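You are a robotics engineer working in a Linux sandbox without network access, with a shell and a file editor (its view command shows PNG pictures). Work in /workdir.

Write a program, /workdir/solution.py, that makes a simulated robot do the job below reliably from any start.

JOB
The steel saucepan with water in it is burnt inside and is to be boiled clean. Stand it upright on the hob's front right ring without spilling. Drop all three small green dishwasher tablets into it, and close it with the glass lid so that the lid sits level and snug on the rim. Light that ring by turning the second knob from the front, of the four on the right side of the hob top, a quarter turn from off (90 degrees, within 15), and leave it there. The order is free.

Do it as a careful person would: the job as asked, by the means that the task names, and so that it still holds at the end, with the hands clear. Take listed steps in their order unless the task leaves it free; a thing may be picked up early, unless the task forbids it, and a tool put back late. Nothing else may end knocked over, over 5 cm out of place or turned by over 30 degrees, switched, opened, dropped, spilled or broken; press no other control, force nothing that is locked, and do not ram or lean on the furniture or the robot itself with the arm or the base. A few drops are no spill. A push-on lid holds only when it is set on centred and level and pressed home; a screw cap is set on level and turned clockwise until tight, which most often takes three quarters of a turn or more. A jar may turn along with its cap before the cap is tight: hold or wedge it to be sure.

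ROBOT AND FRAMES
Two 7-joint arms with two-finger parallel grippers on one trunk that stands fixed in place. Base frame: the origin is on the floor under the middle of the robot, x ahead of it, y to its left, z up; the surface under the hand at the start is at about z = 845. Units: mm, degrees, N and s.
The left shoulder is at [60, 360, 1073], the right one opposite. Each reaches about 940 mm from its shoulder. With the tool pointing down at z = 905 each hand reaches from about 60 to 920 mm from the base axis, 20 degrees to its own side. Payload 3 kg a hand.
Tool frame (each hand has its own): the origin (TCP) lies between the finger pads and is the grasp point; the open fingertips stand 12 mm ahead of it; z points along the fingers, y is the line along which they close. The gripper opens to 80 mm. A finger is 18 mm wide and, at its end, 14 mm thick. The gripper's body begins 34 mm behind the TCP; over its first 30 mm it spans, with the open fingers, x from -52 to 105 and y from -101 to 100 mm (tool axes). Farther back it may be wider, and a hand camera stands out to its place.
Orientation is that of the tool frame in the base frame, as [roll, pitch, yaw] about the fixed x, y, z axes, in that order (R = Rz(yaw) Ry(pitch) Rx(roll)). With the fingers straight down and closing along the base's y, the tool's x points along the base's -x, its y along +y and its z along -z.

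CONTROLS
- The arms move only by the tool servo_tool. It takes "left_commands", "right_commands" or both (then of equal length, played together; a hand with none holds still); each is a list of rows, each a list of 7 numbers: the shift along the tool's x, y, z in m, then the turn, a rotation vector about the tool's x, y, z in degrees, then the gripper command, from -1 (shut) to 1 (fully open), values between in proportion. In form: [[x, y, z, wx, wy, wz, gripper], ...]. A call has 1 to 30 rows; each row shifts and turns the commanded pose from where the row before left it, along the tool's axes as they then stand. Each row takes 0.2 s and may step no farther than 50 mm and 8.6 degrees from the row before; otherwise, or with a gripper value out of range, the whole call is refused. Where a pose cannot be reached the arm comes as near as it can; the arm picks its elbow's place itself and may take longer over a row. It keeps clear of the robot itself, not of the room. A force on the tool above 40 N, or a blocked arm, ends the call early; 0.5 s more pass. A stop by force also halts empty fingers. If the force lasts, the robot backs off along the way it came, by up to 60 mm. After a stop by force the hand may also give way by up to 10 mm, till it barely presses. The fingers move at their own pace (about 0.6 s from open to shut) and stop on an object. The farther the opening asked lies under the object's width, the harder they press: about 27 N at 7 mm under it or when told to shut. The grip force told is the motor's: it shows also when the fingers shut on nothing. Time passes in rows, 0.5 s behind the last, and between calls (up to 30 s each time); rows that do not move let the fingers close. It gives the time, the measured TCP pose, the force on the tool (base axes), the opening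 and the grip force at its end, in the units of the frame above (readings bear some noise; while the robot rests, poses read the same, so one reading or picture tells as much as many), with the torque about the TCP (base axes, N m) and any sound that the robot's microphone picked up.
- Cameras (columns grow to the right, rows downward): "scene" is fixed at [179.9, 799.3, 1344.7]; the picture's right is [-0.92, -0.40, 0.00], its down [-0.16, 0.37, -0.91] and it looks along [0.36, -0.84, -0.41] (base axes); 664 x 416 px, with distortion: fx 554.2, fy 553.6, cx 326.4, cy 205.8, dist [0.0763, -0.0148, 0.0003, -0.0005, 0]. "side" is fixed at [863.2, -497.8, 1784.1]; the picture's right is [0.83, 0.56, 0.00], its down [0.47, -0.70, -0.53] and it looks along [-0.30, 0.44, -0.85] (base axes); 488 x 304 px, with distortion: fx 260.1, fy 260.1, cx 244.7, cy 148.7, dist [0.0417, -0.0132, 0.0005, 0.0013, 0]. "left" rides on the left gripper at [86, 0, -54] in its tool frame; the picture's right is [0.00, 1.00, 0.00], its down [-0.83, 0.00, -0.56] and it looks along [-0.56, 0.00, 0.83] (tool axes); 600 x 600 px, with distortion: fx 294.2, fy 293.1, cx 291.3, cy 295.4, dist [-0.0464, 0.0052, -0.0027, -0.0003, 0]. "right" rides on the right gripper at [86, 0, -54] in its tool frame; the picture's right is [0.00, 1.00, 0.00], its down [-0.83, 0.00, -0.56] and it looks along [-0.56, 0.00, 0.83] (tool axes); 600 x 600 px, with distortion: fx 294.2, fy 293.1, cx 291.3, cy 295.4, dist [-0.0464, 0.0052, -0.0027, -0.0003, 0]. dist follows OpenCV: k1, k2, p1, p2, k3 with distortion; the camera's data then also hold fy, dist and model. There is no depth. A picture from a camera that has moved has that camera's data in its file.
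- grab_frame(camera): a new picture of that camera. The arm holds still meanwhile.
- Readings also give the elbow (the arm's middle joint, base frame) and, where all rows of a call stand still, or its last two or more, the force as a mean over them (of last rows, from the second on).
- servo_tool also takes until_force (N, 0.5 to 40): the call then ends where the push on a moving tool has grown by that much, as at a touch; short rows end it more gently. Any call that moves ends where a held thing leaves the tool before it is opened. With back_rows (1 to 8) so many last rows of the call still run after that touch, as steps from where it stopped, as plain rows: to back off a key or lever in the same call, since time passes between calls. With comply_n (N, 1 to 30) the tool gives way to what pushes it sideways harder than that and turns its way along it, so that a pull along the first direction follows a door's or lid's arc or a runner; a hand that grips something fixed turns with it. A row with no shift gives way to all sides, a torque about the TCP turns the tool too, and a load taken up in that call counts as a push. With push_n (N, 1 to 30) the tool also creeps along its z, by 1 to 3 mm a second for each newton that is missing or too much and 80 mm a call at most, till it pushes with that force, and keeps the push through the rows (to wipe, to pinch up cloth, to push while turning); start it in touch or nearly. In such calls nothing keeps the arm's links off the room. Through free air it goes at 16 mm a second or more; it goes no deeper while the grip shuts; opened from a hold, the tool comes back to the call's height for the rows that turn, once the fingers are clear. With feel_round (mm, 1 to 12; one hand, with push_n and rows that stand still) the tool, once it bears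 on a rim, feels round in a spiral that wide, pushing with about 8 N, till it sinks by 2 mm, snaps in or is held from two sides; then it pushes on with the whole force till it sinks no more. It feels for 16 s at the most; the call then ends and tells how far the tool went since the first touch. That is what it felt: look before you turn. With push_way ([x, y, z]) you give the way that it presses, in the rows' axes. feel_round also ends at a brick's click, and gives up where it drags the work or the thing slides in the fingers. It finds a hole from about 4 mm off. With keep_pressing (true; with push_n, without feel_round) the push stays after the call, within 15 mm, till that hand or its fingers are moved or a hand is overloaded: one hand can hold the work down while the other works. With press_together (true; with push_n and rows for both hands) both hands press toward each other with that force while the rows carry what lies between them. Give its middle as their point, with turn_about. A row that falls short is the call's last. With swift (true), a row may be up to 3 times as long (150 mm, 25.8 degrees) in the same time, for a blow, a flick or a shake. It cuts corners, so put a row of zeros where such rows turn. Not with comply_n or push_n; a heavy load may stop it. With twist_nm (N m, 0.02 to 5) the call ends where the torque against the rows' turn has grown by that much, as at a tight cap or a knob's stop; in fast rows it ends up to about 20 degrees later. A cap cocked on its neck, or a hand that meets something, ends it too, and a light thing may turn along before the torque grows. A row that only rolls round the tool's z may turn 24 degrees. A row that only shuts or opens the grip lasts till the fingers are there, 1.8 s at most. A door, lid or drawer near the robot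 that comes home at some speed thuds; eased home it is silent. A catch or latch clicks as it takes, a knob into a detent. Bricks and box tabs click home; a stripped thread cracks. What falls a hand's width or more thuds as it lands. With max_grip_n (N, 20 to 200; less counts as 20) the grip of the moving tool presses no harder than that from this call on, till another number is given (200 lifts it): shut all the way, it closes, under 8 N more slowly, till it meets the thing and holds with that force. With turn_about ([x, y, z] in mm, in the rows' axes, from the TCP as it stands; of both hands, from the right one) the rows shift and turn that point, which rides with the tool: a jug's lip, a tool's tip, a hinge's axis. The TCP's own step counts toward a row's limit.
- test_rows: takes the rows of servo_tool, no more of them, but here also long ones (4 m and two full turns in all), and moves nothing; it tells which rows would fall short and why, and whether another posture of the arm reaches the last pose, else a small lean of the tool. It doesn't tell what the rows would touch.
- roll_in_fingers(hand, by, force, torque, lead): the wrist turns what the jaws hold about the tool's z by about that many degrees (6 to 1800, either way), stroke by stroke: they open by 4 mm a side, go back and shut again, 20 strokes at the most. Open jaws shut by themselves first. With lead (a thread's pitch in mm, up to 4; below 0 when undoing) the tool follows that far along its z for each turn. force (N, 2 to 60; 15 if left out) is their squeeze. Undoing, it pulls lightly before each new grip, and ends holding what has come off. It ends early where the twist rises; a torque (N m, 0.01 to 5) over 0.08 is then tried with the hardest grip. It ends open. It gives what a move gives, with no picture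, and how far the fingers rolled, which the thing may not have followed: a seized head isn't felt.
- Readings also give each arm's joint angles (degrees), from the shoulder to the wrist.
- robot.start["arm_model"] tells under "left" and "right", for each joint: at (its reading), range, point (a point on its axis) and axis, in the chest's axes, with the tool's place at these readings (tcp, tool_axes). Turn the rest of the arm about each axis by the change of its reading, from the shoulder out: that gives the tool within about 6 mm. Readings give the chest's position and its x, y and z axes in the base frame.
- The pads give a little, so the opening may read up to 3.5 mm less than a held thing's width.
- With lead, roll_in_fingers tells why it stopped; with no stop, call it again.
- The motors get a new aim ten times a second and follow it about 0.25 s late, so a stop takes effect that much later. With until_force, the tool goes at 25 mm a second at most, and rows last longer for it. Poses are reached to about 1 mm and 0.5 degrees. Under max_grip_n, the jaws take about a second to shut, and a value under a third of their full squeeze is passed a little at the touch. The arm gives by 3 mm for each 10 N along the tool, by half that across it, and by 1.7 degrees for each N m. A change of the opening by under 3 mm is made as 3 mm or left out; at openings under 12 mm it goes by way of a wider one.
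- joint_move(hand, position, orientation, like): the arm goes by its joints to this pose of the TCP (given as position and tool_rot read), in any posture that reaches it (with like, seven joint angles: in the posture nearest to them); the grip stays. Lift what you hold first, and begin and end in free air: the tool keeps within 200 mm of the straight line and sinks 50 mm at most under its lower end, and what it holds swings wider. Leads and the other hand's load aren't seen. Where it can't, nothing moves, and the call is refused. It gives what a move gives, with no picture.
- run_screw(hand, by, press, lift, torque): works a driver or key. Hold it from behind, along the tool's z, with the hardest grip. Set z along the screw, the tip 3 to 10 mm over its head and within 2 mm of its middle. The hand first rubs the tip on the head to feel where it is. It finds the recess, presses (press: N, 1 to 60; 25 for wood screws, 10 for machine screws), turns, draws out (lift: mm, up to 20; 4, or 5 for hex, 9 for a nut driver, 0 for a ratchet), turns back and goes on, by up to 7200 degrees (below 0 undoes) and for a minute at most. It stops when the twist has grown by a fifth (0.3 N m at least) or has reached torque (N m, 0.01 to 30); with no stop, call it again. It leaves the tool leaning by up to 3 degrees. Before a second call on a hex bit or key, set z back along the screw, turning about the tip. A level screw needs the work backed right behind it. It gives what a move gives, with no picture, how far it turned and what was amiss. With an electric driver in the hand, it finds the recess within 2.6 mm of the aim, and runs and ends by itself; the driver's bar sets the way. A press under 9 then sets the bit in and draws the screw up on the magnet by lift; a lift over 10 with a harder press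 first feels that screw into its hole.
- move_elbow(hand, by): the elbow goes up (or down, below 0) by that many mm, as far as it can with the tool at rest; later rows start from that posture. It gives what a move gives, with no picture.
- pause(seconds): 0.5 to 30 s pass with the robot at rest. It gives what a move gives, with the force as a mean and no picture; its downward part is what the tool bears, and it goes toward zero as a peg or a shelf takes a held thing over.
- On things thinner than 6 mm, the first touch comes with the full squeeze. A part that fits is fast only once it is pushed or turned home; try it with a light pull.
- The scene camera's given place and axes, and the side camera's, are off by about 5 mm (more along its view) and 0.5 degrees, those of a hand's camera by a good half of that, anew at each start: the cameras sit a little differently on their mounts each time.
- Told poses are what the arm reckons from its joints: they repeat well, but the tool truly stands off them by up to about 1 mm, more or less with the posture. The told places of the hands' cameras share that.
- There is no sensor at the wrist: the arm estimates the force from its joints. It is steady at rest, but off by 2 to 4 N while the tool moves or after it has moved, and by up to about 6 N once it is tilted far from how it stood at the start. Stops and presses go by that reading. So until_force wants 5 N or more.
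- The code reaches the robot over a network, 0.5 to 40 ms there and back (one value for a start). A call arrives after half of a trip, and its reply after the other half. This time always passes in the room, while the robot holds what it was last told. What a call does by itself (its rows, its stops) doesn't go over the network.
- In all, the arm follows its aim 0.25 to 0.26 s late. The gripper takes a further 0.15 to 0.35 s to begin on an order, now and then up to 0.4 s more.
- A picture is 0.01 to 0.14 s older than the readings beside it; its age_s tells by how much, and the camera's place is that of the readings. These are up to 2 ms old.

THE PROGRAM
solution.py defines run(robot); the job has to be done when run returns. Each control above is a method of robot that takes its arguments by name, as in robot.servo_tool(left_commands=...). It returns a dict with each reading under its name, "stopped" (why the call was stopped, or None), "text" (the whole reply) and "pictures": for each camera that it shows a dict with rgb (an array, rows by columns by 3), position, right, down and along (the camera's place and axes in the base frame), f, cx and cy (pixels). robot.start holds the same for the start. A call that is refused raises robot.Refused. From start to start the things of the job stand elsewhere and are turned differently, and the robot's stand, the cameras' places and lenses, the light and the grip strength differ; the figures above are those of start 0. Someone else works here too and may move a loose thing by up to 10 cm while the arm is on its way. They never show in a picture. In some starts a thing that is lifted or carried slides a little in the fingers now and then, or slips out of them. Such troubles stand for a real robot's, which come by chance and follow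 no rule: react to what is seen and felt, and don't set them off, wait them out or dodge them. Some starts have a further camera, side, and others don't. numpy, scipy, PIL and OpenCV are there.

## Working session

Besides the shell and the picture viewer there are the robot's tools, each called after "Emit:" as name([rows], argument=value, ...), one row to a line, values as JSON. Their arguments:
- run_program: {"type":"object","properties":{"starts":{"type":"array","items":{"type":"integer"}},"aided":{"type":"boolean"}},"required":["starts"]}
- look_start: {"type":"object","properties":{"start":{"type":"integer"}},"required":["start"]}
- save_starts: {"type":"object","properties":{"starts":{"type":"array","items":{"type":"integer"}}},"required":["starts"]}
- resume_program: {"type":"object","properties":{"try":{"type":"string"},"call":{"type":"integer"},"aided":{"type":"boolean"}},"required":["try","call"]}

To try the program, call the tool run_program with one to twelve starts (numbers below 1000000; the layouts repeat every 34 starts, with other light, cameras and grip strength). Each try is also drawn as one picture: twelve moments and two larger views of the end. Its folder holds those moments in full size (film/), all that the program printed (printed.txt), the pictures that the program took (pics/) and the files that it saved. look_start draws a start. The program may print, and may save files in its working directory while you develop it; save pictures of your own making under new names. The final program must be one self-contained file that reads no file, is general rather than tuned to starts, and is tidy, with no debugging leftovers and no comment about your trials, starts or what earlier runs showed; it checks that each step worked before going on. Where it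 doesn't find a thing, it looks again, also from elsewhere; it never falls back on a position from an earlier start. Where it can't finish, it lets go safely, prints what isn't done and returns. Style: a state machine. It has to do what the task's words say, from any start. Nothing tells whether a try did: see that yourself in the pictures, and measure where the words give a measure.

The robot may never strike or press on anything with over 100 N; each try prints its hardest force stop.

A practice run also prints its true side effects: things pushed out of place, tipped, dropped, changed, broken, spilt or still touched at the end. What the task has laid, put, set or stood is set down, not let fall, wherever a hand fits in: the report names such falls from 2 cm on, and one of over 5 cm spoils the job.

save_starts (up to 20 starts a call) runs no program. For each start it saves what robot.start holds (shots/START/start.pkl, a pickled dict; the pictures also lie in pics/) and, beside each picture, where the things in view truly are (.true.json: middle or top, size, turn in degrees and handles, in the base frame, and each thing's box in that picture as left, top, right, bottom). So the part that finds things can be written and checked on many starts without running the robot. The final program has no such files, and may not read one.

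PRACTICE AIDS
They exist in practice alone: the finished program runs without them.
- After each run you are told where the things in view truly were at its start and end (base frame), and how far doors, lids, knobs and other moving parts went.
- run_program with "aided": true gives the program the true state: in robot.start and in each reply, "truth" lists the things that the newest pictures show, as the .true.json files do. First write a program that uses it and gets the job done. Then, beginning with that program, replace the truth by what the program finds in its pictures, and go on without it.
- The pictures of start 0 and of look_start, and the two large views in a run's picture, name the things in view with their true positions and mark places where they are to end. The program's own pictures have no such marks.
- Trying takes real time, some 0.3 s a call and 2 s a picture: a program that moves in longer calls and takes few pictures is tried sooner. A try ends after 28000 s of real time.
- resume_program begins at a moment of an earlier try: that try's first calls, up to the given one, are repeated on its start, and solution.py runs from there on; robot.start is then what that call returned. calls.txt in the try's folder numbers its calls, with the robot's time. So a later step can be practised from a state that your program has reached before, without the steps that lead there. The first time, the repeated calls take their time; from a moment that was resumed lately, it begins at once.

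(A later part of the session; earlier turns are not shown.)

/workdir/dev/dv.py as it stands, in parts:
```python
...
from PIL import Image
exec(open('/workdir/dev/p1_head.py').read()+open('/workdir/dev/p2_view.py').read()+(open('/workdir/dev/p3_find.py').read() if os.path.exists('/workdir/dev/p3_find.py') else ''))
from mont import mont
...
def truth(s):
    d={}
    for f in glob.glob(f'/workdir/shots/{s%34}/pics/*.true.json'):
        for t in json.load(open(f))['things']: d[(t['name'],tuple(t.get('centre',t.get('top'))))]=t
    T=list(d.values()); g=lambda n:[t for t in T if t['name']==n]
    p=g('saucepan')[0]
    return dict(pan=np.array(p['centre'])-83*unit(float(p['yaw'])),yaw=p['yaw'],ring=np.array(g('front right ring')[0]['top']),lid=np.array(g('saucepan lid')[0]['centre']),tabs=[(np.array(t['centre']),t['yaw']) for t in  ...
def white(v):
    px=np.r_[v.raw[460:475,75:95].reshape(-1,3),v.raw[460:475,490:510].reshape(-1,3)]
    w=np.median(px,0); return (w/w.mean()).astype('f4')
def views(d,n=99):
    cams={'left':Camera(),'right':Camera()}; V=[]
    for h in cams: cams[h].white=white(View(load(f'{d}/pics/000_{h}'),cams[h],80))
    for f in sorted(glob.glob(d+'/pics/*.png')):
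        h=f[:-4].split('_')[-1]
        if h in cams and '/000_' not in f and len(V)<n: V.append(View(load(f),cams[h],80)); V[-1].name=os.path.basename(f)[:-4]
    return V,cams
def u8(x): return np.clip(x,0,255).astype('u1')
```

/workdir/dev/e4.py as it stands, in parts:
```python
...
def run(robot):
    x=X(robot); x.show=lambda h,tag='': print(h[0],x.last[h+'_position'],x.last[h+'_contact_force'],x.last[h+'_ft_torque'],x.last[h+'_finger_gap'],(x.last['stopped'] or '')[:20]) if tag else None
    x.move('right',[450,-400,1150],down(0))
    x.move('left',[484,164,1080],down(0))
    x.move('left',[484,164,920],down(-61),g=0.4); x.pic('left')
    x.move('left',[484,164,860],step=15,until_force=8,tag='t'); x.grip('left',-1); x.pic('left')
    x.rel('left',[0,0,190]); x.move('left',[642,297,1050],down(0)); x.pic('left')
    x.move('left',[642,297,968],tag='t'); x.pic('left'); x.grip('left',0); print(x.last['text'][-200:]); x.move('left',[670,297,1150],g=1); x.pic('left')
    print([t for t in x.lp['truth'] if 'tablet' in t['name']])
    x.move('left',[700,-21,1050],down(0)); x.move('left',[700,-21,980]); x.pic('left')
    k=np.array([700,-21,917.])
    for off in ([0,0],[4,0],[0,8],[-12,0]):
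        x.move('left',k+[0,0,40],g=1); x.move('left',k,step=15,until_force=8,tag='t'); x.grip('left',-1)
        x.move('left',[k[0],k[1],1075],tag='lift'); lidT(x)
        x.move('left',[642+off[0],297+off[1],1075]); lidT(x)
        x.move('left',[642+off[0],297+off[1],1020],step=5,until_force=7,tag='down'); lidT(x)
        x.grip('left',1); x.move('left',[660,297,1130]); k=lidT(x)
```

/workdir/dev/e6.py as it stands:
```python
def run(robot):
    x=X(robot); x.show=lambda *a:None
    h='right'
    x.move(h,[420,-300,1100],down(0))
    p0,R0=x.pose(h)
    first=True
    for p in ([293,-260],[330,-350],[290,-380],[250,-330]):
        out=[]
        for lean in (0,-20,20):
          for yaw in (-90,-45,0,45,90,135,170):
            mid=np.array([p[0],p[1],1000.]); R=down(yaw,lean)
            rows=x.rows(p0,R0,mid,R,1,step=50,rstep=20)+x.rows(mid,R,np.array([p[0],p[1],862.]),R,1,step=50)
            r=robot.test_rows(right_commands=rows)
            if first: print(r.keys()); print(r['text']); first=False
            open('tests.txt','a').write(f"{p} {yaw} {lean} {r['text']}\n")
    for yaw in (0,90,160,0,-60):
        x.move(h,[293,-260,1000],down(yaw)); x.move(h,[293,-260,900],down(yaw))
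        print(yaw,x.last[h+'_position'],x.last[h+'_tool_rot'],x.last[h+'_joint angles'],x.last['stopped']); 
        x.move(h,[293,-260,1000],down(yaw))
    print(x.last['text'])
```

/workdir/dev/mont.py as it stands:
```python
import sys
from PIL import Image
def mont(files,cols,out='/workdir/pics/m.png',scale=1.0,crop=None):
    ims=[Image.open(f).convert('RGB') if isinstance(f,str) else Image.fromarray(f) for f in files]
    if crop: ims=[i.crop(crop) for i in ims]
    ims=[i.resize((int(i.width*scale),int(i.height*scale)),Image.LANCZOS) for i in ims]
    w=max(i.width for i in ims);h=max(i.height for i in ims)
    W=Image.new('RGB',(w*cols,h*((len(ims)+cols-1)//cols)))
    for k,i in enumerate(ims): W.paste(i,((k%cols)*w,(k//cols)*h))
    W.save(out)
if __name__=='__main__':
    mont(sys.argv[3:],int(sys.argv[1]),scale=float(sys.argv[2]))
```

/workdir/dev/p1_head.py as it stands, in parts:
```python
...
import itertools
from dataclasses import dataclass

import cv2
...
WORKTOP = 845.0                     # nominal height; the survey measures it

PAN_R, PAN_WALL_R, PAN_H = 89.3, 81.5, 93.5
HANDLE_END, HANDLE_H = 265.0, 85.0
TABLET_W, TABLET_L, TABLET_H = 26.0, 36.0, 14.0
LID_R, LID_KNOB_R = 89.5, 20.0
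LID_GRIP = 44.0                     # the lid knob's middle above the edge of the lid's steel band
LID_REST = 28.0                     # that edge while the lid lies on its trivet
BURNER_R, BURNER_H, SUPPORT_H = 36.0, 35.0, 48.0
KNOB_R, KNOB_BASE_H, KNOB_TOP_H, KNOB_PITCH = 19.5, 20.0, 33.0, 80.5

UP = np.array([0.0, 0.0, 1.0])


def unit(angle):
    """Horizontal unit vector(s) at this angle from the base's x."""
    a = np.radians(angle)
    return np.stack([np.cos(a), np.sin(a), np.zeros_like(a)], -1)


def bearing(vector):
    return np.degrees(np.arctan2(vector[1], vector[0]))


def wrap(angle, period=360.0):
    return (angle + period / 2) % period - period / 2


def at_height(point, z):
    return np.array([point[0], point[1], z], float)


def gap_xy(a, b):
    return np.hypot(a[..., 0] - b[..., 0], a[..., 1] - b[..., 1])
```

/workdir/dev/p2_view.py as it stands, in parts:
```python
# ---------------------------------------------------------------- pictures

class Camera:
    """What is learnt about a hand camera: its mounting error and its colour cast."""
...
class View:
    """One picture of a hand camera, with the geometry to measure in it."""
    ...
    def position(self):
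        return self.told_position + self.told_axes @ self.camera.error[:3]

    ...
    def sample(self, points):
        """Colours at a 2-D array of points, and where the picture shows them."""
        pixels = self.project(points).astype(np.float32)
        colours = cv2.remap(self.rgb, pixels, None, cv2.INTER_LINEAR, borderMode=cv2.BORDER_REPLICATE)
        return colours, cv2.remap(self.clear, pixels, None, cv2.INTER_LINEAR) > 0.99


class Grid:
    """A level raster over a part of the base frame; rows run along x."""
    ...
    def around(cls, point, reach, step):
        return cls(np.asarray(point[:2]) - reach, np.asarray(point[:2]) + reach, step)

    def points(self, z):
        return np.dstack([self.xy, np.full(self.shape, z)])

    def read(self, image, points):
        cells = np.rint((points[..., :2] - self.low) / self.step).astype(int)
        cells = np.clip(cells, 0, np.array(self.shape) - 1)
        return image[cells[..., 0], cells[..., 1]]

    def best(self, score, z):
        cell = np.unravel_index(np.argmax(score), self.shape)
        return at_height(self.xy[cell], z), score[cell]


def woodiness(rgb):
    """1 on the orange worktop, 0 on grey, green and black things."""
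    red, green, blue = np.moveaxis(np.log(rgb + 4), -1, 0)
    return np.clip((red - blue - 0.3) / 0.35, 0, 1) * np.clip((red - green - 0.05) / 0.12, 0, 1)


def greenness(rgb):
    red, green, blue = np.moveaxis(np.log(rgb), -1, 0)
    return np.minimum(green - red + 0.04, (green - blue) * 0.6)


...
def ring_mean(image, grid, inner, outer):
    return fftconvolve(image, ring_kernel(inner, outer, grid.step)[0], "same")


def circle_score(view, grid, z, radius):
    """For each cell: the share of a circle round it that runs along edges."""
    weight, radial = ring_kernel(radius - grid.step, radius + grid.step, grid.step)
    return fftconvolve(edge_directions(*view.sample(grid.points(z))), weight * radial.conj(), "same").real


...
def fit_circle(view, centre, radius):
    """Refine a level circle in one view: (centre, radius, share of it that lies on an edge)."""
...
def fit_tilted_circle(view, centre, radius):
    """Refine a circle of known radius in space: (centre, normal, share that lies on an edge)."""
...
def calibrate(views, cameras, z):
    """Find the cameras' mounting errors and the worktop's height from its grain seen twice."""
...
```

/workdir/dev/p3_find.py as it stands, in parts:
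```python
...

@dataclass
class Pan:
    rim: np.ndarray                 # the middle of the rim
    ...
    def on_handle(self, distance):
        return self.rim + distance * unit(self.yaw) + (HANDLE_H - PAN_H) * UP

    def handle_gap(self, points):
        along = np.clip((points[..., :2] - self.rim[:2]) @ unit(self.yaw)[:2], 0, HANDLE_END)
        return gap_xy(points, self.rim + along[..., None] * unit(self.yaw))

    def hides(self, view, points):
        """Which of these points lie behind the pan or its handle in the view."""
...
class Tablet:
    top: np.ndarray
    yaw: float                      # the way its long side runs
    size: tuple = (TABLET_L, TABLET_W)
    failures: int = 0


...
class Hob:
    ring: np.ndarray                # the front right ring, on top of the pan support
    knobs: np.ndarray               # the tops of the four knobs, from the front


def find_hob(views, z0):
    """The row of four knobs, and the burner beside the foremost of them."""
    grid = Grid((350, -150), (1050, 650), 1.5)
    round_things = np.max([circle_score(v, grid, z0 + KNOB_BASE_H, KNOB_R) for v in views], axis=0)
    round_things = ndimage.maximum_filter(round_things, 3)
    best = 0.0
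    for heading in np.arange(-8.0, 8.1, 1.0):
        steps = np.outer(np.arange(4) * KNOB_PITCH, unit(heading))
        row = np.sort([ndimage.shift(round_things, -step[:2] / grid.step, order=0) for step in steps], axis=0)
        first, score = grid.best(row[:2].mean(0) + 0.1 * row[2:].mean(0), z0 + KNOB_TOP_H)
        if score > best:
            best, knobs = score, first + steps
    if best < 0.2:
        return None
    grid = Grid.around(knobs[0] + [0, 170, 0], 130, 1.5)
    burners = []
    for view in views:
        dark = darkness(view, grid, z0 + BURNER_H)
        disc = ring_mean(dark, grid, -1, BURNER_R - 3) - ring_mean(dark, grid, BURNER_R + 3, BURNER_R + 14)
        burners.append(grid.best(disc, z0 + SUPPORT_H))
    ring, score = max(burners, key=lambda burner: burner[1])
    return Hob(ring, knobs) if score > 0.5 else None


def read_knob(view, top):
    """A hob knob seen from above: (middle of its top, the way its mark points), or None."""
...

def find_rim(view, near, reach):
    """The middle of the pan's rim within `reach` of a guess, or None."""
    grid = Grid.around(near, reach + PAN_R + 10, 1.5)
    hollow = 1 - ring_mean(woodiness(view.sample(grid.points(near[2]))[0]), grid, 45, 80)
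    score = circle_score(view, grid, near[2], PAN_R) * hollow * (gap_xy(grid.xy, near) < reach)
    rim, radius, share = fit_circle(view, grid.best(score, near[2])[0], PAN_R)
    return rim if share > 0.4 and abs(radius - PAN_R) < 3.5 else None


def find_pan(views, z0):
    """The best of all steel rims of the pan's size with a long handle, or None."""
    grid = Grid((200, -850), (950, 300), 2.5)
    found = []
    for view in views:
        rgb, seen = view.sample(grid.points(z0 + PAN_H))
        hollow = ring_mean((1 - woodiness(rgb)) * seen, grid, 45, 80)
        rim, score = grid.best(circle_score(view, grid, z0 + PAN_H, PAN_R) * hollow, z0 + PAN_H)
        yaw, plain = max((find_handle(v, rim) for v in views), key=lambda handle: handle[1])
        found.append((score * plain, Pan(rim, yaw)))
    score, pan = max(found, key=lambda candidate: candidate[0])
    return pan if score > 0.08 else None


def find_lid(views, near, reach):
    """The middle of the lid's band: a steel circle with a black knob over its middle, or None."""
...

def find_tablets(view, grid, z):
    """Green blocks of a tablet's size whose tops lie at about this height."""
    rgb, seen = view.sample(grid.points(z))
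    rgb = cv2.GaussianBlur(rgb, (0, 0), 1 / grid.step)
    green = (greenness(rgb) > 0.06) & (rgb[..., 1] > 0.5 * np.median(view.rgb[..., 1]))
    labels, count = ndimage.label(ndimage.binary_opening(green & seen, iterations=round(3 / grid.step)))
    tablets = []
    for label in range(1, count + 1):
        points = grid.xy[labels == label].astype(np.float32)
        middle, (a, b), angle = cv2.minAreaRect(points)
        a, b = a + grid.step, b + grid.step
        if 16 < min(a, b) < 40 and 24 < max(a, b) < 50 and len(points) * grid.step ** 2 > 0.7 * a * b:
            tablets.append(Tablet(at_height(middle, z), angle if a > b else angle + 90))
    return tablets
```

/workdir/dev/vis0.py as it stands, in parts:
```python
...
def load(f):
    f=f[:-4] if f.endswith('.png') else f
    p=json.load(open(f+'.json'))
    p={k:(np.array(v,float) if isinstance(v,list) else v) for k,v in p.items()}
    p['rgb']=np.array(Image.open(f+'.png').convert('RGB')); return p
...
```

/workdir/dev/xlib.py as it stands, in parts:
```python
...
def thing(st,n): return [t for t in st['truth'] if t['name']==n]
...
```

View /workdir/pics/m.png

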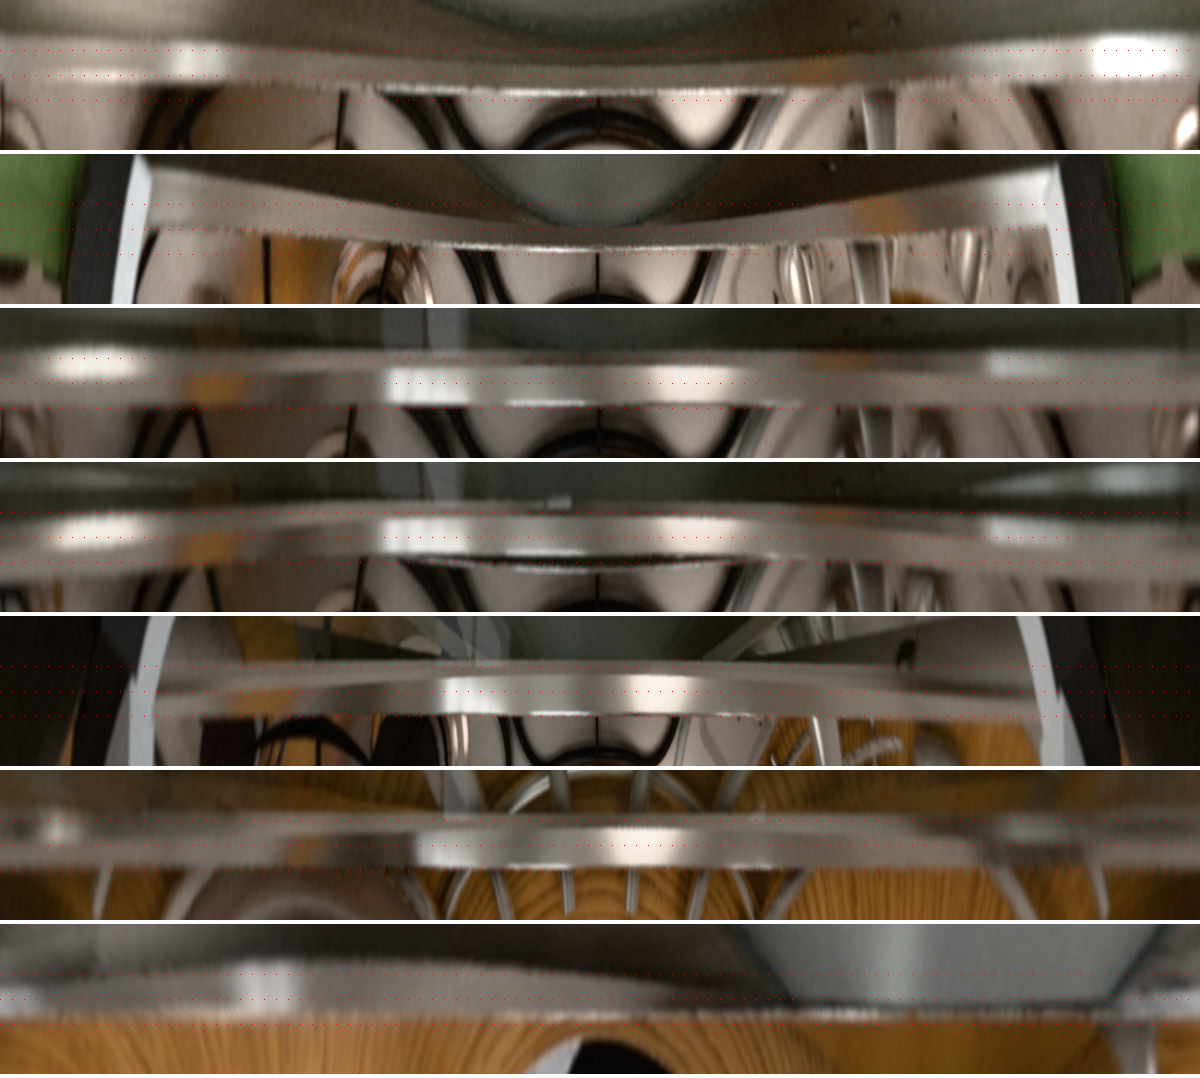

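```bash
cd /workdir/dev && python3 - <<'E'
s=open('p2_view.py').read()
s=s.replace('''        return at_height(self.xy[cell], z), score[cell]
''','''        return at_height(self.xy[cell], z), score[cell]

    def peaks(self, score, z, count):
        cells = np.argwhere((score == ndimage.maximum_filter(score, 3)) & (score > 0))
        return [at_height(self.xy[tuple(cell)], z) for cell in cells[np.argsort(-score[tuple(cells.T)])[:count]]]
''')
open('p2_view.py','w').write(s)
s=open('p3_find.py').read()
a=s.index('def find_rim'); b=s.index('def find_pan')
s=s[:a]+'''def find_rim(view, near, reach):
    """The middle of the pan's rim within `reach` of a guess, or None."""
    grid = Grid.around(near, reach + PAN_R + 10, 1.5)
    hollow = 1 - ring_mean(woodiness(view.sample(grid.points(near[2]))[0]), grid, 45, 80)
    score = circle_score(view, grid, near[2], PAN_R) * hollow * (gap_xy(grid.xy, near) < reach)
    fits = [fit_circle(view, guess, PAN_R) for guess in grid.peaks(score, near[2], 8)]
    fits = [fit for fit in fits if abs(fit[1] - PAN_R) < 3 and fit[2] > 0.4]
    return max(fits, key=lambda fit: fit[2] - 0.05 * abs(fit[1] - PAN_R))[0] if fits else None


'''+s[b:]
open('p3_find.py','w').write(s)
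s=open('p1_head.py').read()
s=s.replace("89.3, 81.5, 93.5","88.7, 81.5, 93.0")
open('p1_head.py','w').write(s)
E
cat > t.py <<'E'
from dv import *
np.set_printoptions(precision=2)
cam=Camera(); cam.white=white(View(load('/workdir/runs/006_start0/pics/000_left'),cam,80))
def V(n,gap,r='007'): return View(load(f'/workdir/runs/{r}_start0/pics/{n:03d}_left.png'),cam,gap)
for n in (53,58):
    v=V(n,0); r=find_rim(v,np.array([633,287,986.]),110); print(n,r,r is not None and fit_circle(v,r,PAN_R))
for n in (76,90,104,118):
    v=V(n,80); c,nn,s=fit_tilted_circle(v,np.array([644.7,296.3,987.8]),LID_R); print(n,c,np.degrees(nn[:2]),s,find_lid([v],np.array([644,296,988.]),60))
for n,r in ((11,'004'),(13,'004'),(51,'005')):
    v=V(n,80,r); print(v.position,[read_knob(v,np.array([x,124,878.])) for x in (643,724,804)])
import pickle
for s in (2,9,12,14,19,25):
    vs,_=views(f'/workdir/runs/008_start{s}'); T=truth(s)
    print(s,[ (lambda r: None if r is None else (r-T['pan'])[:2].round(1).tolist()+[round(float(fit_circle(v,r,PAN_R)[1]),1)])(find_rim(v,at_height(T['pan']+[30,30,0],938),110)) for v in vs])
    print('   ',[(lambda k: k and ((k[0]-T['knob'])[:2].round(1).tolist(),round(float(k[1]),1)))(read_knob(v,at_height(T['knob'],878))) for v in (vs[0],vs[4])])
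E
python3 t.py
```

```text
53 None False
58 [643.35 296.88 986.  ] (array([643.33, 296.87, 986.  ]), np.float64(87.4548295654854), np.float64(0.7333333333333334))
76 [644.72 296.31 987.82] [-0.11  0.07] 0.9259722222222222 [644.5 298.5 988. ]
90 [648.78 293.62 986.37] [ 3.63 -4.46] 0.5717821782178217 [652.5 294.5 988. ]
104 [643.43 292.52 978.04] [-8.62 -6.59] 0.6789755351681958 [646.5 300.5 988. ]
118 [645.4  294.63 979.7 ] [-1.  -2.4] 0.6218181818181818 [630.5 294.5 988. ]
[ 637.8  124.  1034.8] [(array([645.73, 122.82, 878.  ]), np.float64(83.79670715332031)), (array([729.47, 122.16, 878.  ]), np.float64(88.25507354736328)), None]
[639.1 125.3 972.8] [(array([645.91, 122.58, 878.  ]), np.float64(83.8478012084961)), None, None]
[ 637.5  124.9 1012.3] [(array([645.57, 123.16, 878.  ]), np.float64(83.76671600341797)), (array([723.17, 122.94, 878.  ]), np.float64(-179.73511052131653)), None]
2 [None, [4.7, 0.1, 88.9], None, [-3.7, 3.5, 91.0], [-0.3, 7.2, 88.5]]
    [None, ([-3.6, 0.4], 86.9)]
9 [None, [4.0, 3.0, 88.9], [1.1, 4.6, 89.7], [-1.2, -0.0, 90.3], None]
    [([1.0, -2.2], 87.6), ([-0.8, 2.0], 86.9)]
12 [None, [2.9, 5.0, 89.6], [1.7, 5.0, 88.3], [-3.8, -2.3, 89.8], None]
    [([-2.6, 2.4], 87.7), ([-1.2, -1.3], 86.6)]
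14 [None, [2.1, 6.5, 87.3], [1.0, -0.2, 87.9], [10.6, -7.4, 88.5], None]
    [([-2.1, 2.4], 86.5), ([0.4, 3.7], 86.5)]
19 [None, [-0.1, -2.5, 87.9], [0.7, -3.6, 89.3], [4.2, 2.2, 88.5], None]
    [([-2.3, 3.8], 87.8), ([-2.5, -1.0], 87.0)]
25 [None, [2.9, 0.2, 88.7], [-0.1, -0.4, 88.9], [0.7, 1.1, 89.4], None]
    [([-2.2, -1.4], 88.0), ([0.7, 3.5], 86.6)]
```

```bash
cd /workdir/dev && python3 - <<'E'
s=open('p1_head.py').read()
s=s.replace("np.arctan2(vector[1], vector[0])","np.arctan2(vector[..., 1], vector[..., 0])")
s=s.replace("from dataclasses import dataclass\n","from collections import Counter\nfrom dataclasses import dataclass, replace\n")
s=s.replace('''def at_height(point, z):''','''def spin(vector, angle):
    return Rotation.from_euler("z", angle, degrees=True).apply(vector)


def at_height(point, z):''')
s=s.replace('''UP = np.array([0.0, 0.0, 1.0])
''','''UP = np.array([0.0, 0.0, 1.0])


class Trouble(Exception):
    """A step did not go as it should."""
''')
open('p1_head.py','w').write(s)

s=open('p3_find.py').read()
s=s.replace('''    knobs: np.ndarray               # the tops of the four knobs, from the front
''','''    knobs: np.ndarray               # the tops of the four knobs, from the front
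    yaw: float                      # the way from its front to its back
''')
s=s.replace("best, knobs = score, first + steps","best, knobs, yaw = score, first + steps, heading")
s=s.replace('''        burners.append(grid.best(disc, z0 + SUPPORT_H))
    ring, score = max(burners, key=lambda burner: burner[1])
    return Hob(ring, knobs) if score > 0.5 else None
''','''        ring, score = grid.best(disc, z0 + SUPPORT_H)
        if score > 0.5:
            burners.append((score - gap_xy(ring, view.position) / 500, ring))
    return Hob(max(burners, key=lambda burner: burner[0])[1], knobs, yaw) if burners else None
''')
s=s.replace('''def find_pan(views, z0):
    """The best of all steel rims of the pan's size with a long handle, or None."""
    grid = Grid((200, -850), (950, 300), 2.5)
''','''def find_pan(views, grid, z0):
    """The best of all steel rims of the pan's size with a long handle, standing at z0, or None."""
''')
s=s.replace('''    size: tuple = (TABLET_L, TABLET_W)
    failures: int = 0
''','')
s=s.replace('''@dataclass
class Tablet:''','''@dataclass(eq=False)
class Tablet:''')
s=s.replace('''def find_tablets(view, grid, z):
    """Green blocks of a tablet's size whose tops lie at about this height."""
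    rgb, seen = view.sample(grid.points(z))
    rgb = cv2.GaussianBlur(rgb, (0, 0), 1 / grid.step)
    green = (greenness(rgb) > 0.06) & (rgb[..., 1] > 0.5 * np.median(view.rgb[..., 1]))
    labels, count = ndimage.label(ndimage.binary_opening(green & seen, iterations=round(3 / grid.step)))
''','''def green_cells(view, grid, z):
    rgb, seen = view.sample(grid.points(z))
    rgb = cv2.GaussianBlur(rgb, (0, 0), 1 / grid.step)
    green = (greenness(rgb) > 0.06) & (rgb[..., 1] > 0.5 * np.median(view.rgb[..., 1]))
    return ndimage.binary_opening(green & seen, iterations=round(3 / grid.step))


def count_in_pan(view, pan):
    """How many tablets' worth of green lies on the bottom of the pan."""
    grid = Grid.around(pan.rim, PAN_WALL_R, 1.0)
    green = green_cells(view, grid, pan.rim[2] - PAN_H + TABLET_H + 4)
    return round(np.sum(green & (gap_xy(grid.xy, pan.rim) < PAN_WALL_R - 4)) / (TABLET_W * TABLET_L))


def find_tablets(view, grid, z):
    """Green blocks of a tablet's size whose tops lie at about this height."""
    labels, count = ndimage.label(green_cells(view, grid, z))
''')
open('p3_find.py','w').write(s)
E
cat > p4_arms.py <<'E'
# -------------------------------------------------------------------- arms

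@dataclass
class Pose:
    """A hand pointing down, its camera behind it as seen along `yaw`; `lean` tips the fingers forward."""
    position: np.ndarray
    yaw: float
    lean: float = 0.0
    roll: float = 0.0

    @classmethod
    def of(cls, position, axes):
        yaw, pitch, roll = Rotation.from_matrix(axes * [-1, 1, -1]).as_euler("ZYX", degrees=True)
        return cls(np.array(position, float), yaw, -pitch, roll)

    @classmethod
    def looking_at(cls, target, yaw, height, lean):
        """Has the target in the clear part of the picture; a lean of -20 sees it from straight above."""
        camera = target + height * (UP - np.tan(np.radians(lean + 20)) * unit(yaw))
        return cls(camera - cls(camera, yaw, lean).axes @ [86, 0, -54], yaw, lean)

    @property
    def axes(self):
        return Rotation.from_euler("ZYX", [self.yaw, -self.lean, self.roll], degrees=True).as_matrix() * [-1, 1, -1]

    def raised(self, by):
        return replace(self, position=self.position + by * UP)

    def no_lower_than(self, z):
        return self.raised(max(z - self.position[2], 0))


class Hand:
    """One arm with its gripper and camera."""

    def __init__(self, arms, side):
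        self.arms, self.side = arms, side
        self.sign = 1 if side == "left" else -1
        self.shoulder = np.array(arms.reading["chest position"]) + [60, 360 * self.sign, 0]
        self.axes = self.measured_axes      # as commanded: the rows of a move count from these
        self.opening = 80.0
        self.took_from = None               # the pose in which it took what it holds
        self.camera = Camera()
        patches = [[(x, side * y, -18) for x in (8, 9, 10)] for side in (-1, 1) for y in (50, 52, 54)]
        view = View(arms.reading["pictures"][side], self.camera, 0)
        grey = np.median(view.sample(self.pose.position + np.array(patches) @ self.axes.T)[0], axis=(0, 1))
        self.camera.white = grey / grey.mean()

    @property
    def measured_axes(self):
        return Rotation.from_euler("xyz", self.arms.reading[self.side + "_tool_rot"], degrees=True).as_matrix()

    @property
    def pose(self):
        return Pose.of(self.arms.reading[self.side + "_position"], self.axes)

    @property
    def gap(self):
        return self.arms.reading[self.side + "_finger_gap"]

    def wrist(self, pose):
        """The way of the fingers, the wrist's place from the shoulder and its twist from mid-range."""
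        fingers = np.sin(np.radians(pose.lean)) * unit(pose.yaw) - np.cos(np.radians(pose.lean)) * UP
        place = pose.position - 207 * fingers - self.shoulder
        return fingers, place, wrap(pose.yaw - bearing(place) + 45 * self.sign)

    def turn(self, start, goal):
        """The change of yaw between two poses that stays within the wrist's range."""
        (_, here, twist_here), (_, there, twist_there) = self.wrist(start), self.wrist(goal)
        return twist_there + bearing(there) - twist_here - bearing(here)

    def reaches(self, pose, spare=0.0):
        fingers, place, twist = self.wrist(pose)
        along = (place * fingers).sum(-1)
        stretch = np.hypot(along, np.linalg.norm(np.cross(place, fingers), axis=-1) - 88)
        return ((stretch < 695 - spare) & (abs(twist) < 150) & (gap_xy(place, UP) > 290 + spare)
                & (place[..., 0] > 215))

    def move(self, *poses, **options):
        return self.arms.move({self: poses}, **options)

    def travel(self, pose):
        """Go to a pose above everything that stands on the worktop."""
        cruise = self.arms.cruise
        self.move(self.pose.no_lower_than(cruise), pose.no_lower_than(cruise), pose)

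    def set_fingers(self, opening):
        self.opening = opening
        self.arms.send({self: [[0, 0, 0, 0, 0, 0, opening / 40 - 1]]})

    def straddle(self, pose, opening, slack=4.0):
        """Come down gently with open fingers on either side of a thing."""
        self.opening = opening
        self.travel(pose.raised(45))
        self.move(pose, step=10, touch=7)
        if self.pose.position[2] > pose.position[2] + slack:
            raise Trouble(f"the {self.side} hand met something on its way down")

    def close_on(self, name, width, slack=5.0):
        self.set_fingers(0)
        self.check_grip(name, width, slack)

    def check_grip(self, name, width, slack=5.0):
        if abs(self.gap - width) > slack:
            raise Trouble(f"the {self.side} hand does not hold the {name}: its fingers are {self.gap:.0f} mm apart")

    def let_go(self, play=20.0):
        self.took_from = None
        self.set_fingers(min(self.gap + play, 80))

    def look(self):
        picture = self.arms.robot.grab_frame(camera=self.side)["pictures"][self.side]
        return View(picture, self.camera, self.gap if self.opening else 0)

    def look_at(self, target, yaw, height, lean=-10.0):
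        """Take a picture from above a target, with the reachable yaw nearest to the given one."""
        poses = [Pose.looking_at(target, yaw + turn, height, lean) for turn in sorted(range(-165, 181, 15), key=abs)]
        pose = next((pose for pose in poses if self.reaches(pose)), None)
        if pose is None:
            raise Trouble(f"the {self.side} hand cannot look at {target.round()}")
        if self.took_from is None:
            self.opening = 80.0
        self.travel(pose)
        return self.look()

    def park(self):
        """Wait high up on the arm's own side."""
        pose = Pose(self.shoulder + [380, 190 * self.sign, 100], 0.0)
        if gap_xy(self.pose.position, pose.position) > 10:
            self.travel(pose)


class Arms:
    """Both hands, and the latest readings of the robot."""

    def __init__(self, robot):
        self.robot, self.reading = robot, robot.start
        self.cruise = WORKTOP + 150         # from this height on a hand clears the pan and its neighbours
        self.left, self.right = self.hands = Hand(self, "left"), Hand(self, "right")

    def other(self, hand):
        return self.left if hand is self.right else self.right

    def send(self, rows, **options):
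        commands = {hand.side + "_commands": np.array(rows[hand], float).tolist() for hand in rows}
        try:
            self.reading = self.robot.servo_tool(**commands, **options)
        except self.robot.Refused as refusal:
            raise Trouble(f"a move was refused: {refusal}") from refusal
        return self.reading["stopped"]

    @staticmethod
    def glide(hands, starts, goals, step):
        """The poses on the way; two hands move as one rigid body."""
        changes = [np.array([hand.turn(a, b), b.lean - a.lean, b.roll - a.roll])
                   for hand, a, b in zip(hands, starts, goals)]
        length = max(max(np.linalg.norm(b.position - a.position), 6 * np.linalg.norm(change))
                     for a, b, change in zip(starts, goals, changes))
        here, there = (np.mean([pose.position for pose in poses], axis=0) for poses in (starts, goals))
        for t in np.linspace(0, 1, int(np.ceil((length - 0.1) / step)) + 1)[1:]:
            arms = [(1 - t) * spin(a.position - here, t * change[0]) + t * spin(b.position - there, (t - 1) * change[0])
                    for a, b, change in zip(starts, goals, changes)]
            yield [Pose(here + t * (there - here) + arm, *([a.yaw, a.lean, a.roll] + t * change))
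                   for a, arm, change in zip(starts, arms, changes)]

    def move(self, paths, step=46.0, touch=None):
        """Take the hands through their poses, `step` mm a row. True if a touch of `touch` N ended it."""
        hands = list(paths)
        stages = [[hand.pose for hand in hands]]
        for goals in zip(*paths.values()):
            stages += self.glide(hands, stages[-1], goals, step)
        rows = {hand: [[*(a.axes.T @ (b.position - a.position) / 1000),
                        *Rotation.from_matrix(a.axes.T @ b.axes).as_rotvec(degrees=True), hand.opening / 40 - 1]
                       for a, b in zip(poses, poses[1:])] for hand, poses in zip(hands, zip(*stages))}
        options = {"until_force": touch} if touch else {}
        stopped = None
        for first in range(0, len(stages) - 1, 30):
            stopped = stopped or self.send({hand: rows[hand][first:first + 30] for hand in hands}, **options)
        for hand, goal in zip(hands, stages[-1]):
            astray = Rotation.from_matrix(goal.axes.T @ hand.measured_axes).magnitude() > np.radians(2)
            hand.axes = hand.measured_axes if astray else goal.axes
        if stopped and not touch:
            raise Trouble(stopped)
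        for hand, goal in zip(hands, stages[-1]):
            if not stopped and np.linalg.norm(hand.pose.position - goal.position) > 8:
                raise Trouble(f"the {hand.side} hand fell short of {goal.position.round()}")
        return bool(stopped)

    def set_down(self, poses, lift):
        """Bring what the hands hold to `lift` above these poses and lower it until it bears."""
        self.move({hand: [hand.pose.no_lower_than(pose.position[2] + lift), pose.raised(lift), pose.raised(25)]
                   for hand, pose in poses.items()}, step=16)
        return self.move({hand: [pose.raised(-10)] for hand, pose in poses.items()}, step=4, touch=6)


E
cat > p5_plan.py <<'E'
# ---------------------------------------------------------------- planning

class Scene:
    """The things of the job, and a map of the worktop round them."""

    def __init__(self, z, hob, pan, lid, trivet):
        self.z, self.hob, self.pan, self.lid, self.trivet = z, hob, pan, lid, trivet
        self.tablets = []
        self.grid = Grid((130, -900), (1000, 520), 2.5)
        self.bare = np.zeros(self.grid.shape, bool)
        self.steepness = np.zeros(self.grid.shape)

    @property
    def pan_on_hob(self):
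        return self.pan.rim[2] > self.z + PAN_H + SUPPORT_H / 2

    def add_view(self, view):
        """Each cell of the map is taken from the view that sees it most steeply, a newer one first."""
        points = self.grid.points(self.z)
        rgb, seen = view.sample(points)
        green = ndimage.binary_dilation(green_cells(view, self.grid, self.z), iterations=4)
        hidden = self.pan.hides(view, points)
        steepness = (view.position[2] - self.z) / np.linalg.norm(points - view.position, axis=-1)
        steepness = seen * np.where(hidden, 0.2, steepness)
        newer = seen & (steepness > self.steepness - 0.04)
        self.bare[newer] = ((woodiness(rgb) > 0.35) | green | hidden)[newer]
        self.steepness[newer] = steepness[newer]

    def add_tablets(self, view, near, reach):
        """Enter the tablets that lie outside the pan, in place of those known within this reach."""
        found = find_tablets(view, Grid.around(near, reach + 30, 1.0), self.z + TABLET_H)
        found = [t for t in found if gap_xy(t.top, near) < reach and not self.pan.hides(view, t.top)]
        self.tablets = found + [old for old in self.tablets if all(gap_xy(old.top, t.top) > 25 for t in found)]
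        return found

    def floor(self):
        """The cells in front of the worktop's edge."""
        top = ndimage.binary_opening(self.bare, iterations=3)
        return ndimage.binary_dilation(~np.maximum.accumulate(top, axis=0), iterations=4)

    def heights(self, lid=True, skip=None):
        """How high things stand over each cell; what is not known counts as tall."""
        xy, hob = self.grid.xy, self.hob
        back, left = ((xy - hob.ring[:2]) @ unit(hob.yaw + turn)[:2] for turn in (0, 90))
        clutter = ndimage.binary_opening(~self.bare & ~self.floor(), np.ones((2, 2)))
        clutter &= (gap_xy(xy, self.pan.rim) > PAN_R + 8) & (self.pan.handle_gap(xy) > 20)
        layers = [clutter * np.select([left > -250, gap_xy(xy, self.trivet) < 160], [12, 22], 250),
                  ((back > -120) & (left > -112)) * SUPPORT_H]
        layers += [(gap_xy(xy, knob) < KNOB_R + 2) * KNOB_TOP_H for knob in hob.knobs]
        layers += [(gap_xy(xy, t.top) < 20) * TABLET_H for t in self.tablets if t is not skip]
        if lid:
            dome = np.interp(gap_xy(xy, self.lid), [LID_KNOB_R, LID_KNOB_R + 3, LID_R], [52, 28, 4])
            layers.append((gap_xy(xy, self.lid) < LID_R + 2) * (dome + self.lid[2] - self.z))
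        return np.max(layers, axis=0)

    def clearance(self, near, **left_out):
        """A function that tells how far a hand in a pose near this place stays from everything."""
        local, levels = Grid.around(near, 220, 4.0), np.arange(2, 260, 4.0)
        heights = self.grid.read(ndimage.maximum_filter(self.heights(**left_out), 2), local.xy)
        pan = (gap_xy(local.xy, self.pan.rim) < PAN_R + 2) | (self.pan.handle_gap(local.xy) < 14)
        heights = np.maximum(heights, pan * (self.pan.rim[2] - self.z + 4))
        room = ndimage.distance_transform_edt(heights[..., None] < levels, sampling=4.0) - 2

        def measure(pose, opening):
            cells = (pose.position + hand_outline(opening) @ pose.axes.T - [*local.low, self.z + 2]) / 4
            return ndimage.map_coordinates(room, cells.T, order=1, mode="nearest").min()
        return measure


def hand_outline(opening):
    """Points on the outside of the fingers, the gripper's body and the camera, in the tool's axes."""
    fingers = [(x, side * (opening / 2 + y), z) for x in (-9, 0, 9) for side in (-1, 1)
               for y, z in ((0, 12), (14, 12), (18, -4), (24, -20))]
    body = itertools.product(np.linspace(-52, 52, 7), np.linspace(-101, 101, 13), (-34, -60, -90, -120))
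    camera = itertools.product((70, 88, 105), (-30, -10, 10, 30), (-34, -70))
    return np.array([*fingers, *body, *camera], float)


@dataclass
class Grasp:
    hand: Hand
    pose: Pose
    width: float
    opening: float


def drop_poses(pan, count):
    """Over a place in the pan of its own for each tablet, the fingers opening along the wall."""
    way = pan.yaw + 120 * count
    return [Pose(pan.rim + 36 * unit(way) - 18 * UP, way + turn) for turn in (0, 180)]


def plan_tablet_grasp(scene, hands, tablet, count):
    """The grasp with the most room round it, by a hand that also reaches the pan, or None."""
    room = scene.clearance(tablet.top, skip=tablet)
    options = []
    for hand, turn, lean, play in itertools.product(hands, (0, 90, 180, 270), (0, -12, 12, -22, 20, -30), (22, 14)):
        width = TABLET_L if turn % 180 else TABLET_W
        pose = Pose(at_height(tablet.top, scene.z + 15 + abs(lean) / 12), tablet.yaw + turn, lean)
        if (hand.reaches(pose) and hand.reaches(pose.raised(150))
                and any(hand.reaches(drop.raised(70)) for drop in drop_poses(scene.pan, count))):
            spare = room(pose, width + play)
            merit = min(spare, 14) + play / 4 - width / 5 - abs(lean) / 6 - abs(hand.wrist(pose)[2]) / 100
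            if spare > 3:
                options.append((merit, Grasp(hand, pose, width, width + play)))
    return max(options, key=lambda option: option[0])[1] if options else None


def plan_lid_grasp(scene, hand):
    room = scene.clearance(scene.lid, lid=False)
    poses = [Pose(scene.lid + LID_GRIP * UP, yaw, lean) for yaw in range(-180, 180, 15) for lean in (0, 8, 15)]
    poses = [pose for pose in poses if hand.reaches(pose, 10) and hand.reaches(pose.raised(150)) and room(pose, 70) > 5]
    if not poses:
        raise Trouble("no hand fits round the lid's knob")
    return max(poses, key=lambda pose: min(room(pose, 70), 25) - pose.lean - abs(hand.wrist(pose)[2]) / 20)


def lifting_grips(arms, pan):
    """One hand alone cannot keep the pan level: the right takes the handle, the left the rim opposite."""
    return {arms.left: Pose(pan.rim - 81 * unit(pan.yaw) - 16 * UP, pan.yaw + 90, 20.0),
            arms.right: Pose(pan.on_handle(190) - 2 * UP, pan.yaw + 180)}


def can_lift(arms, pan, spare=0.0):
    fit = abs(wrap(pan.yaw + 105)) < 45 - spare / 2
    for hand, grip in lifting_grips(arms, pan).items():
        fit = fit & hand.reaches(grip, spare) & hand.reaches(grip.raised(100), spare)
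    return fit


def sliding_grip(pan, turn):
    return Pose(pan.on_handle(140) - 2 * UP, pan.yaw + turn)


def plan_slide(scene, arms):
    """The places of the pan on its cheapest way over the bare worktop to where both hands reach it."""
    shifts = np.arange(-20, 21) * 15.0
    x, y, turn = np.meshgrid(shifts, shifts, np.arange(36) * 10.0, indexing="ij")
    pans, cell = Pan(scene.pan.rim + np.stack([x, y, 0 * x], -1), scene.pan.yaw + turn), (20, 20, 0)
    grid, heights = scene.grid, scene.heights()
    for_foot = ndimage.distance_transform_edt((heights == 0) & ~scene.floor(), sampling=grid.step)
    for_handle = ndimage.distance_transform_edt(heights < 50, sampling=grid.step)
    room = np.min([grid.read(for_foot, pans.rim) - PAN_WALL_R]
                  + [grid.read(for_handle, pans.on_handle(u)) - 16 for u in range(105, 266, 20)], axis=0)
    usable = (room > min(room[cell], 10) - 3) & (x > shifts[0]) & (y > shifts[0])
    usable &= arms.right.reaches(sliding_grip(pans, 0)) | arms.right.reaches(sliding_grip(pans, 180))
    toll = np.where(usable, (np.clip(40 - room, 0, None) / 12) ** 2, 1e6)
    cost = np.where(can_lift(arms, pans, 25), 3 * toll, 1e6)
    strides = np.linalg.norm(np.indices((3, 3, 3)) - 1, axis=0)
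    for _ in range(60):
        cost = np.minimum(cost, ndimage.grey_erosion(cost, structure=-strides, mode="wrap") + toll)
    if cost[cell] >= 1e6:
        raise Trouble("there is no free way to slide the pan within reach of both hands")
    way = [scene.pan]
    while True:
        around = [(index + np.arange(-1, 2)) % size for index, size in zip(cell, cost.shape)]
        onward = cost[np.ix_(*around)] + strides
        best = np.unravel_index(onward.argmin(), onward.shape)
        if best == (1, 1, 1):
            return way
        cell = tuple(indices[k] for indices, k in zip(around, best))
        way.append(Pan(pans.rim[cell], pans.yaw[cell]))


def longest_stroke(hand, way):
    """The hand's poses along as much of the way as its wrist allows in one grip."""
    def stroke(turn):
        poses = []
        for pan in way:
            pose = sliding_grip(pan, turn)
            if not hand.reaches(pose) or (poses and abs(hand.turn(poses[-1], pose)) > 30):
                break
            poses.append(pose)
        return poses
    return max(stroke(180), stroke(0), key=len)


E
cat > t.py <<'E'
from dv import *
import pickle
class R: pass
for s in (2,9,12,14,19,25):
    d=f'/workdir/runs/008_start{s}'; vs,cams=views(d); T=truth(s)
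    t=time.time(); z=calibrate(vs,list(cams.values()),845.); t1=time.time()-t
    hob=find_hob(vs,z); pan=find_pan(vs,Grid((200,-850),(950,300),2.5),z); lid=find_lid(vs,at_height(hob.knobs[1]+[-20,-150,0],z+LID_REST),160)
    print(s,round(z,1),hob.ring-T['ring'],(pan.rim-T['pan'])[:2],wrap(pan.yaw-T['yaw']),(lid-T['lid'])[:2],round(t1,1),round(time.time()-t,1))
    pickle.dump(([c.error for c in cams.values()],z,hob.__dict__,pan.__dict__,lid),open(f'/workdir/dev/sv{s}.pkl','wb'))
E
python3 - <<'E'
s=open('/workdir/dev/dv.py').read()
a=s.index('exec('); b=s.index('\n',a)
s=s[:a]+"exec(compile(''.join(open(f).read() for f in sorted(glob.glob('/workdir/dev/p[1-9]_*.py'))),'sol','exec'))"+s[b:]
open('/workdir/dev/dv.py','w').write(s)
E
python3 t.py
```

```text
2 844.7 [-1.  -2.5 -0.3] [ 0.7 -1.2] 0.0 [ 2.5 -3.9] 9.1 13.7
9 844.5 [-1.   1.  -0.5] [-0.1  1.8] -0.5 [2.5 3.5] 7.8 12.1
12 844.9 [-1.  -9.  -0.1] [-2.5 -1.5] -0.5 [3.  1.4] 6.1 9.9
14 842.5 [-1.   2.5 -2.5] [0.9 1.6] 0.0 [2.5 4.1] 8.1 12.9
19 843.8 [-3.  -1.  -1.2] [1.  1.7] 1.5 [2.  1.5] 8.5 12.6
25 845.5 [1.  1.5 0.5] [0.  2.5] 0.0 [1.5 3.5] 5.6 10.0
```

```bash
cd /workdir/dev && cat > t.py <<'E'
from dv import *
import pickle
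class R: pass
ims=[]
for s in (2,9,12,14,19,25):
    d=f'/workdir/runs/008_start{s}'; vs,cams=views(d); T=truth(s)
    errs,z,hob,pan,lid=pickle.load(open(f'sv{s}.pkl','rb'))
    for c,e in zip(cams.values(),errs): c.error=e
    r=R(); r.start=pickle.load(open(f'/workdir/shots/{s}/start.pkl','rb')); arms=Arms(r)
    if s==2: print(arms.left.camera.white,cams['left'].white,arms.right.camera.white,cams['right'].white)
    sc=Scene(z,Hob(**hob),Pan(**pan),lid,lid); t=time.time()
    for v in vs: sc.add_view(v); sc.add_tablets(v,np.array([550,-150,0.]),480)
    H=sc.heights(); t1=time.time()
    im=np.dstack([u8(H*3),u8(H),sc.floor()*120]).astype('u1').copy()
    P=lambda p:tuple(int(a) for a in ((p[:2]-sc.grid.low)/2.5)[::-1])
    for tb in sc.tablets:
        g=plan_tablet_grasp(sc,[arms.right],tb,0)
        print('  ',tb.top[:2],g and (round(wrap(g.pose.yaw)),g.pose.lean,g.width,g.opening,round(sc.clearance(tb.top,skip=tb)(g.pose,g.opening))))
    g=plan_lid_grasp(sc,arms.left); print('  lid',g.yaw,g.lean)
    sc.tablets=[]; t2=time.time()
    way=[sc.pan] if can_lift(arms,sc.pan) else plan_slide(sc,arms)
    print(s,len(way),way[0],way[-1],len(longest_stroke(arms.right,way)),round(t1-t,1),round(t2-t1,1),round(time.time()-t2,1))
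    for p in way[::2]+way[-1:]:
        cv2.circle(im,P(p.rim),35,(0,255,0),1); cv2.line(im,P(p.on_handle(90)),P(p.on_handle(265)),(0,255,255),1)
    ims.append(im)
Image.fromarray(np.vstack([np.hstack(ims[:3]),np.hstack(ims[3:])])).save('/workdir/pics/m.png')
E
python3 t.py
```

```text
[1. 1. 1.] [1. 1. 1.] [0.9 1.  1.1] [0.9 1.  1.1]
   [517.1 -27.7] None
   [ 672.3 -128.1] (82, 0, 26.0, 48.0, 18)
   [360.  -98.5] None
  lid -75 0
2 1 Pan(rim=array([ 447.5, -232.5,  937.7]), yaw=np.float64(-85.0)) Pan(rim=array([ 447.5, -232.5,  937.7]), yaw=np.float64(-85.0)) 1 6.7 1.7 0.0
   [ 338.5 -165.4] (84, 0, 26.0, 48.0, 40)
   [438.9 -83.5] (105, 0, 26.0, 48.0, 30)
   [472.5  54.5] (112, -12, 26.0, 48.0, 6)
  lid -75 0
9 1 Pan(rim=array([ 450. , -367.5,  937.5]), yaw=np.float64(-13.5)) Pan(rim=array([ 450. , -367.5,  937.5]), yaw=np.float64(-13.5)) 1 3.5 1.7 0.6
   [ 398.6 -219.4] (-37, 0, 36.0, 58.0, 13)
   [ 404.1 -336.3] None
   [442.1 -30.9] (175, 0, 26.0, 48.0, 22)
  lid -75 0
12 1 Pan(rim=array([ 522.5, -447.5,  937.9]), yaw=np.float64(89.5)) Pan(rim=array([ 522.5, -447.5,  937.9]), yaw=np.float64(89.5)) 1 4.3 1.6 0.6
   [ 512.4 -127. ] (79, 0, 36.0, 58.0, 13)
   [ 547.9 -240.1] (66, -30, 36.0, 58.0, 10)
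   [ 694.5 -183.5] (90, 0, 36.0, 58.0, 25)
  lid -75 0
14 9 Pan(rim=array([ 425. , -382.5,  935.5]), yaw=np.float64(-2.0)) Pan(rim=array([ 440. , -322.5,  935.5]), yaw=np.float64(278.0)) 9 3.7 1.7 0.6
   [ 392.8 -104.5] (72, 0, 26.0, 48.0, 33)
   [551.  -83.5] (0, 0, 26.0, 48.0, 15)
   [ 612.8 -111.3] None
  lid -75 0
19 4 Pan(rim=array([ 652.5, -280. ,  936.8]), yaw=np.float64(175.5)) Pan(rim=array([ 607.5, -235. ,  936.8]), yaw=np.float64(205.5)) 4 5.1 1.5 0.6
   [ 384.3 -247. ] (124, -30, 36.0, 58.0, 10)
   [418.1   6.6] None
   [ 417.1 -311.1] None
  lid -90 0
25 1 Pan(rim=array([ 550. , -297.5,  938.5]), yaw=np.float64(-90.0)) Pan(rim=array([ 550. , -297.5,  938.5]), yaw=np.float64(-90.0)) 1 4.4 1.4 0.0
```

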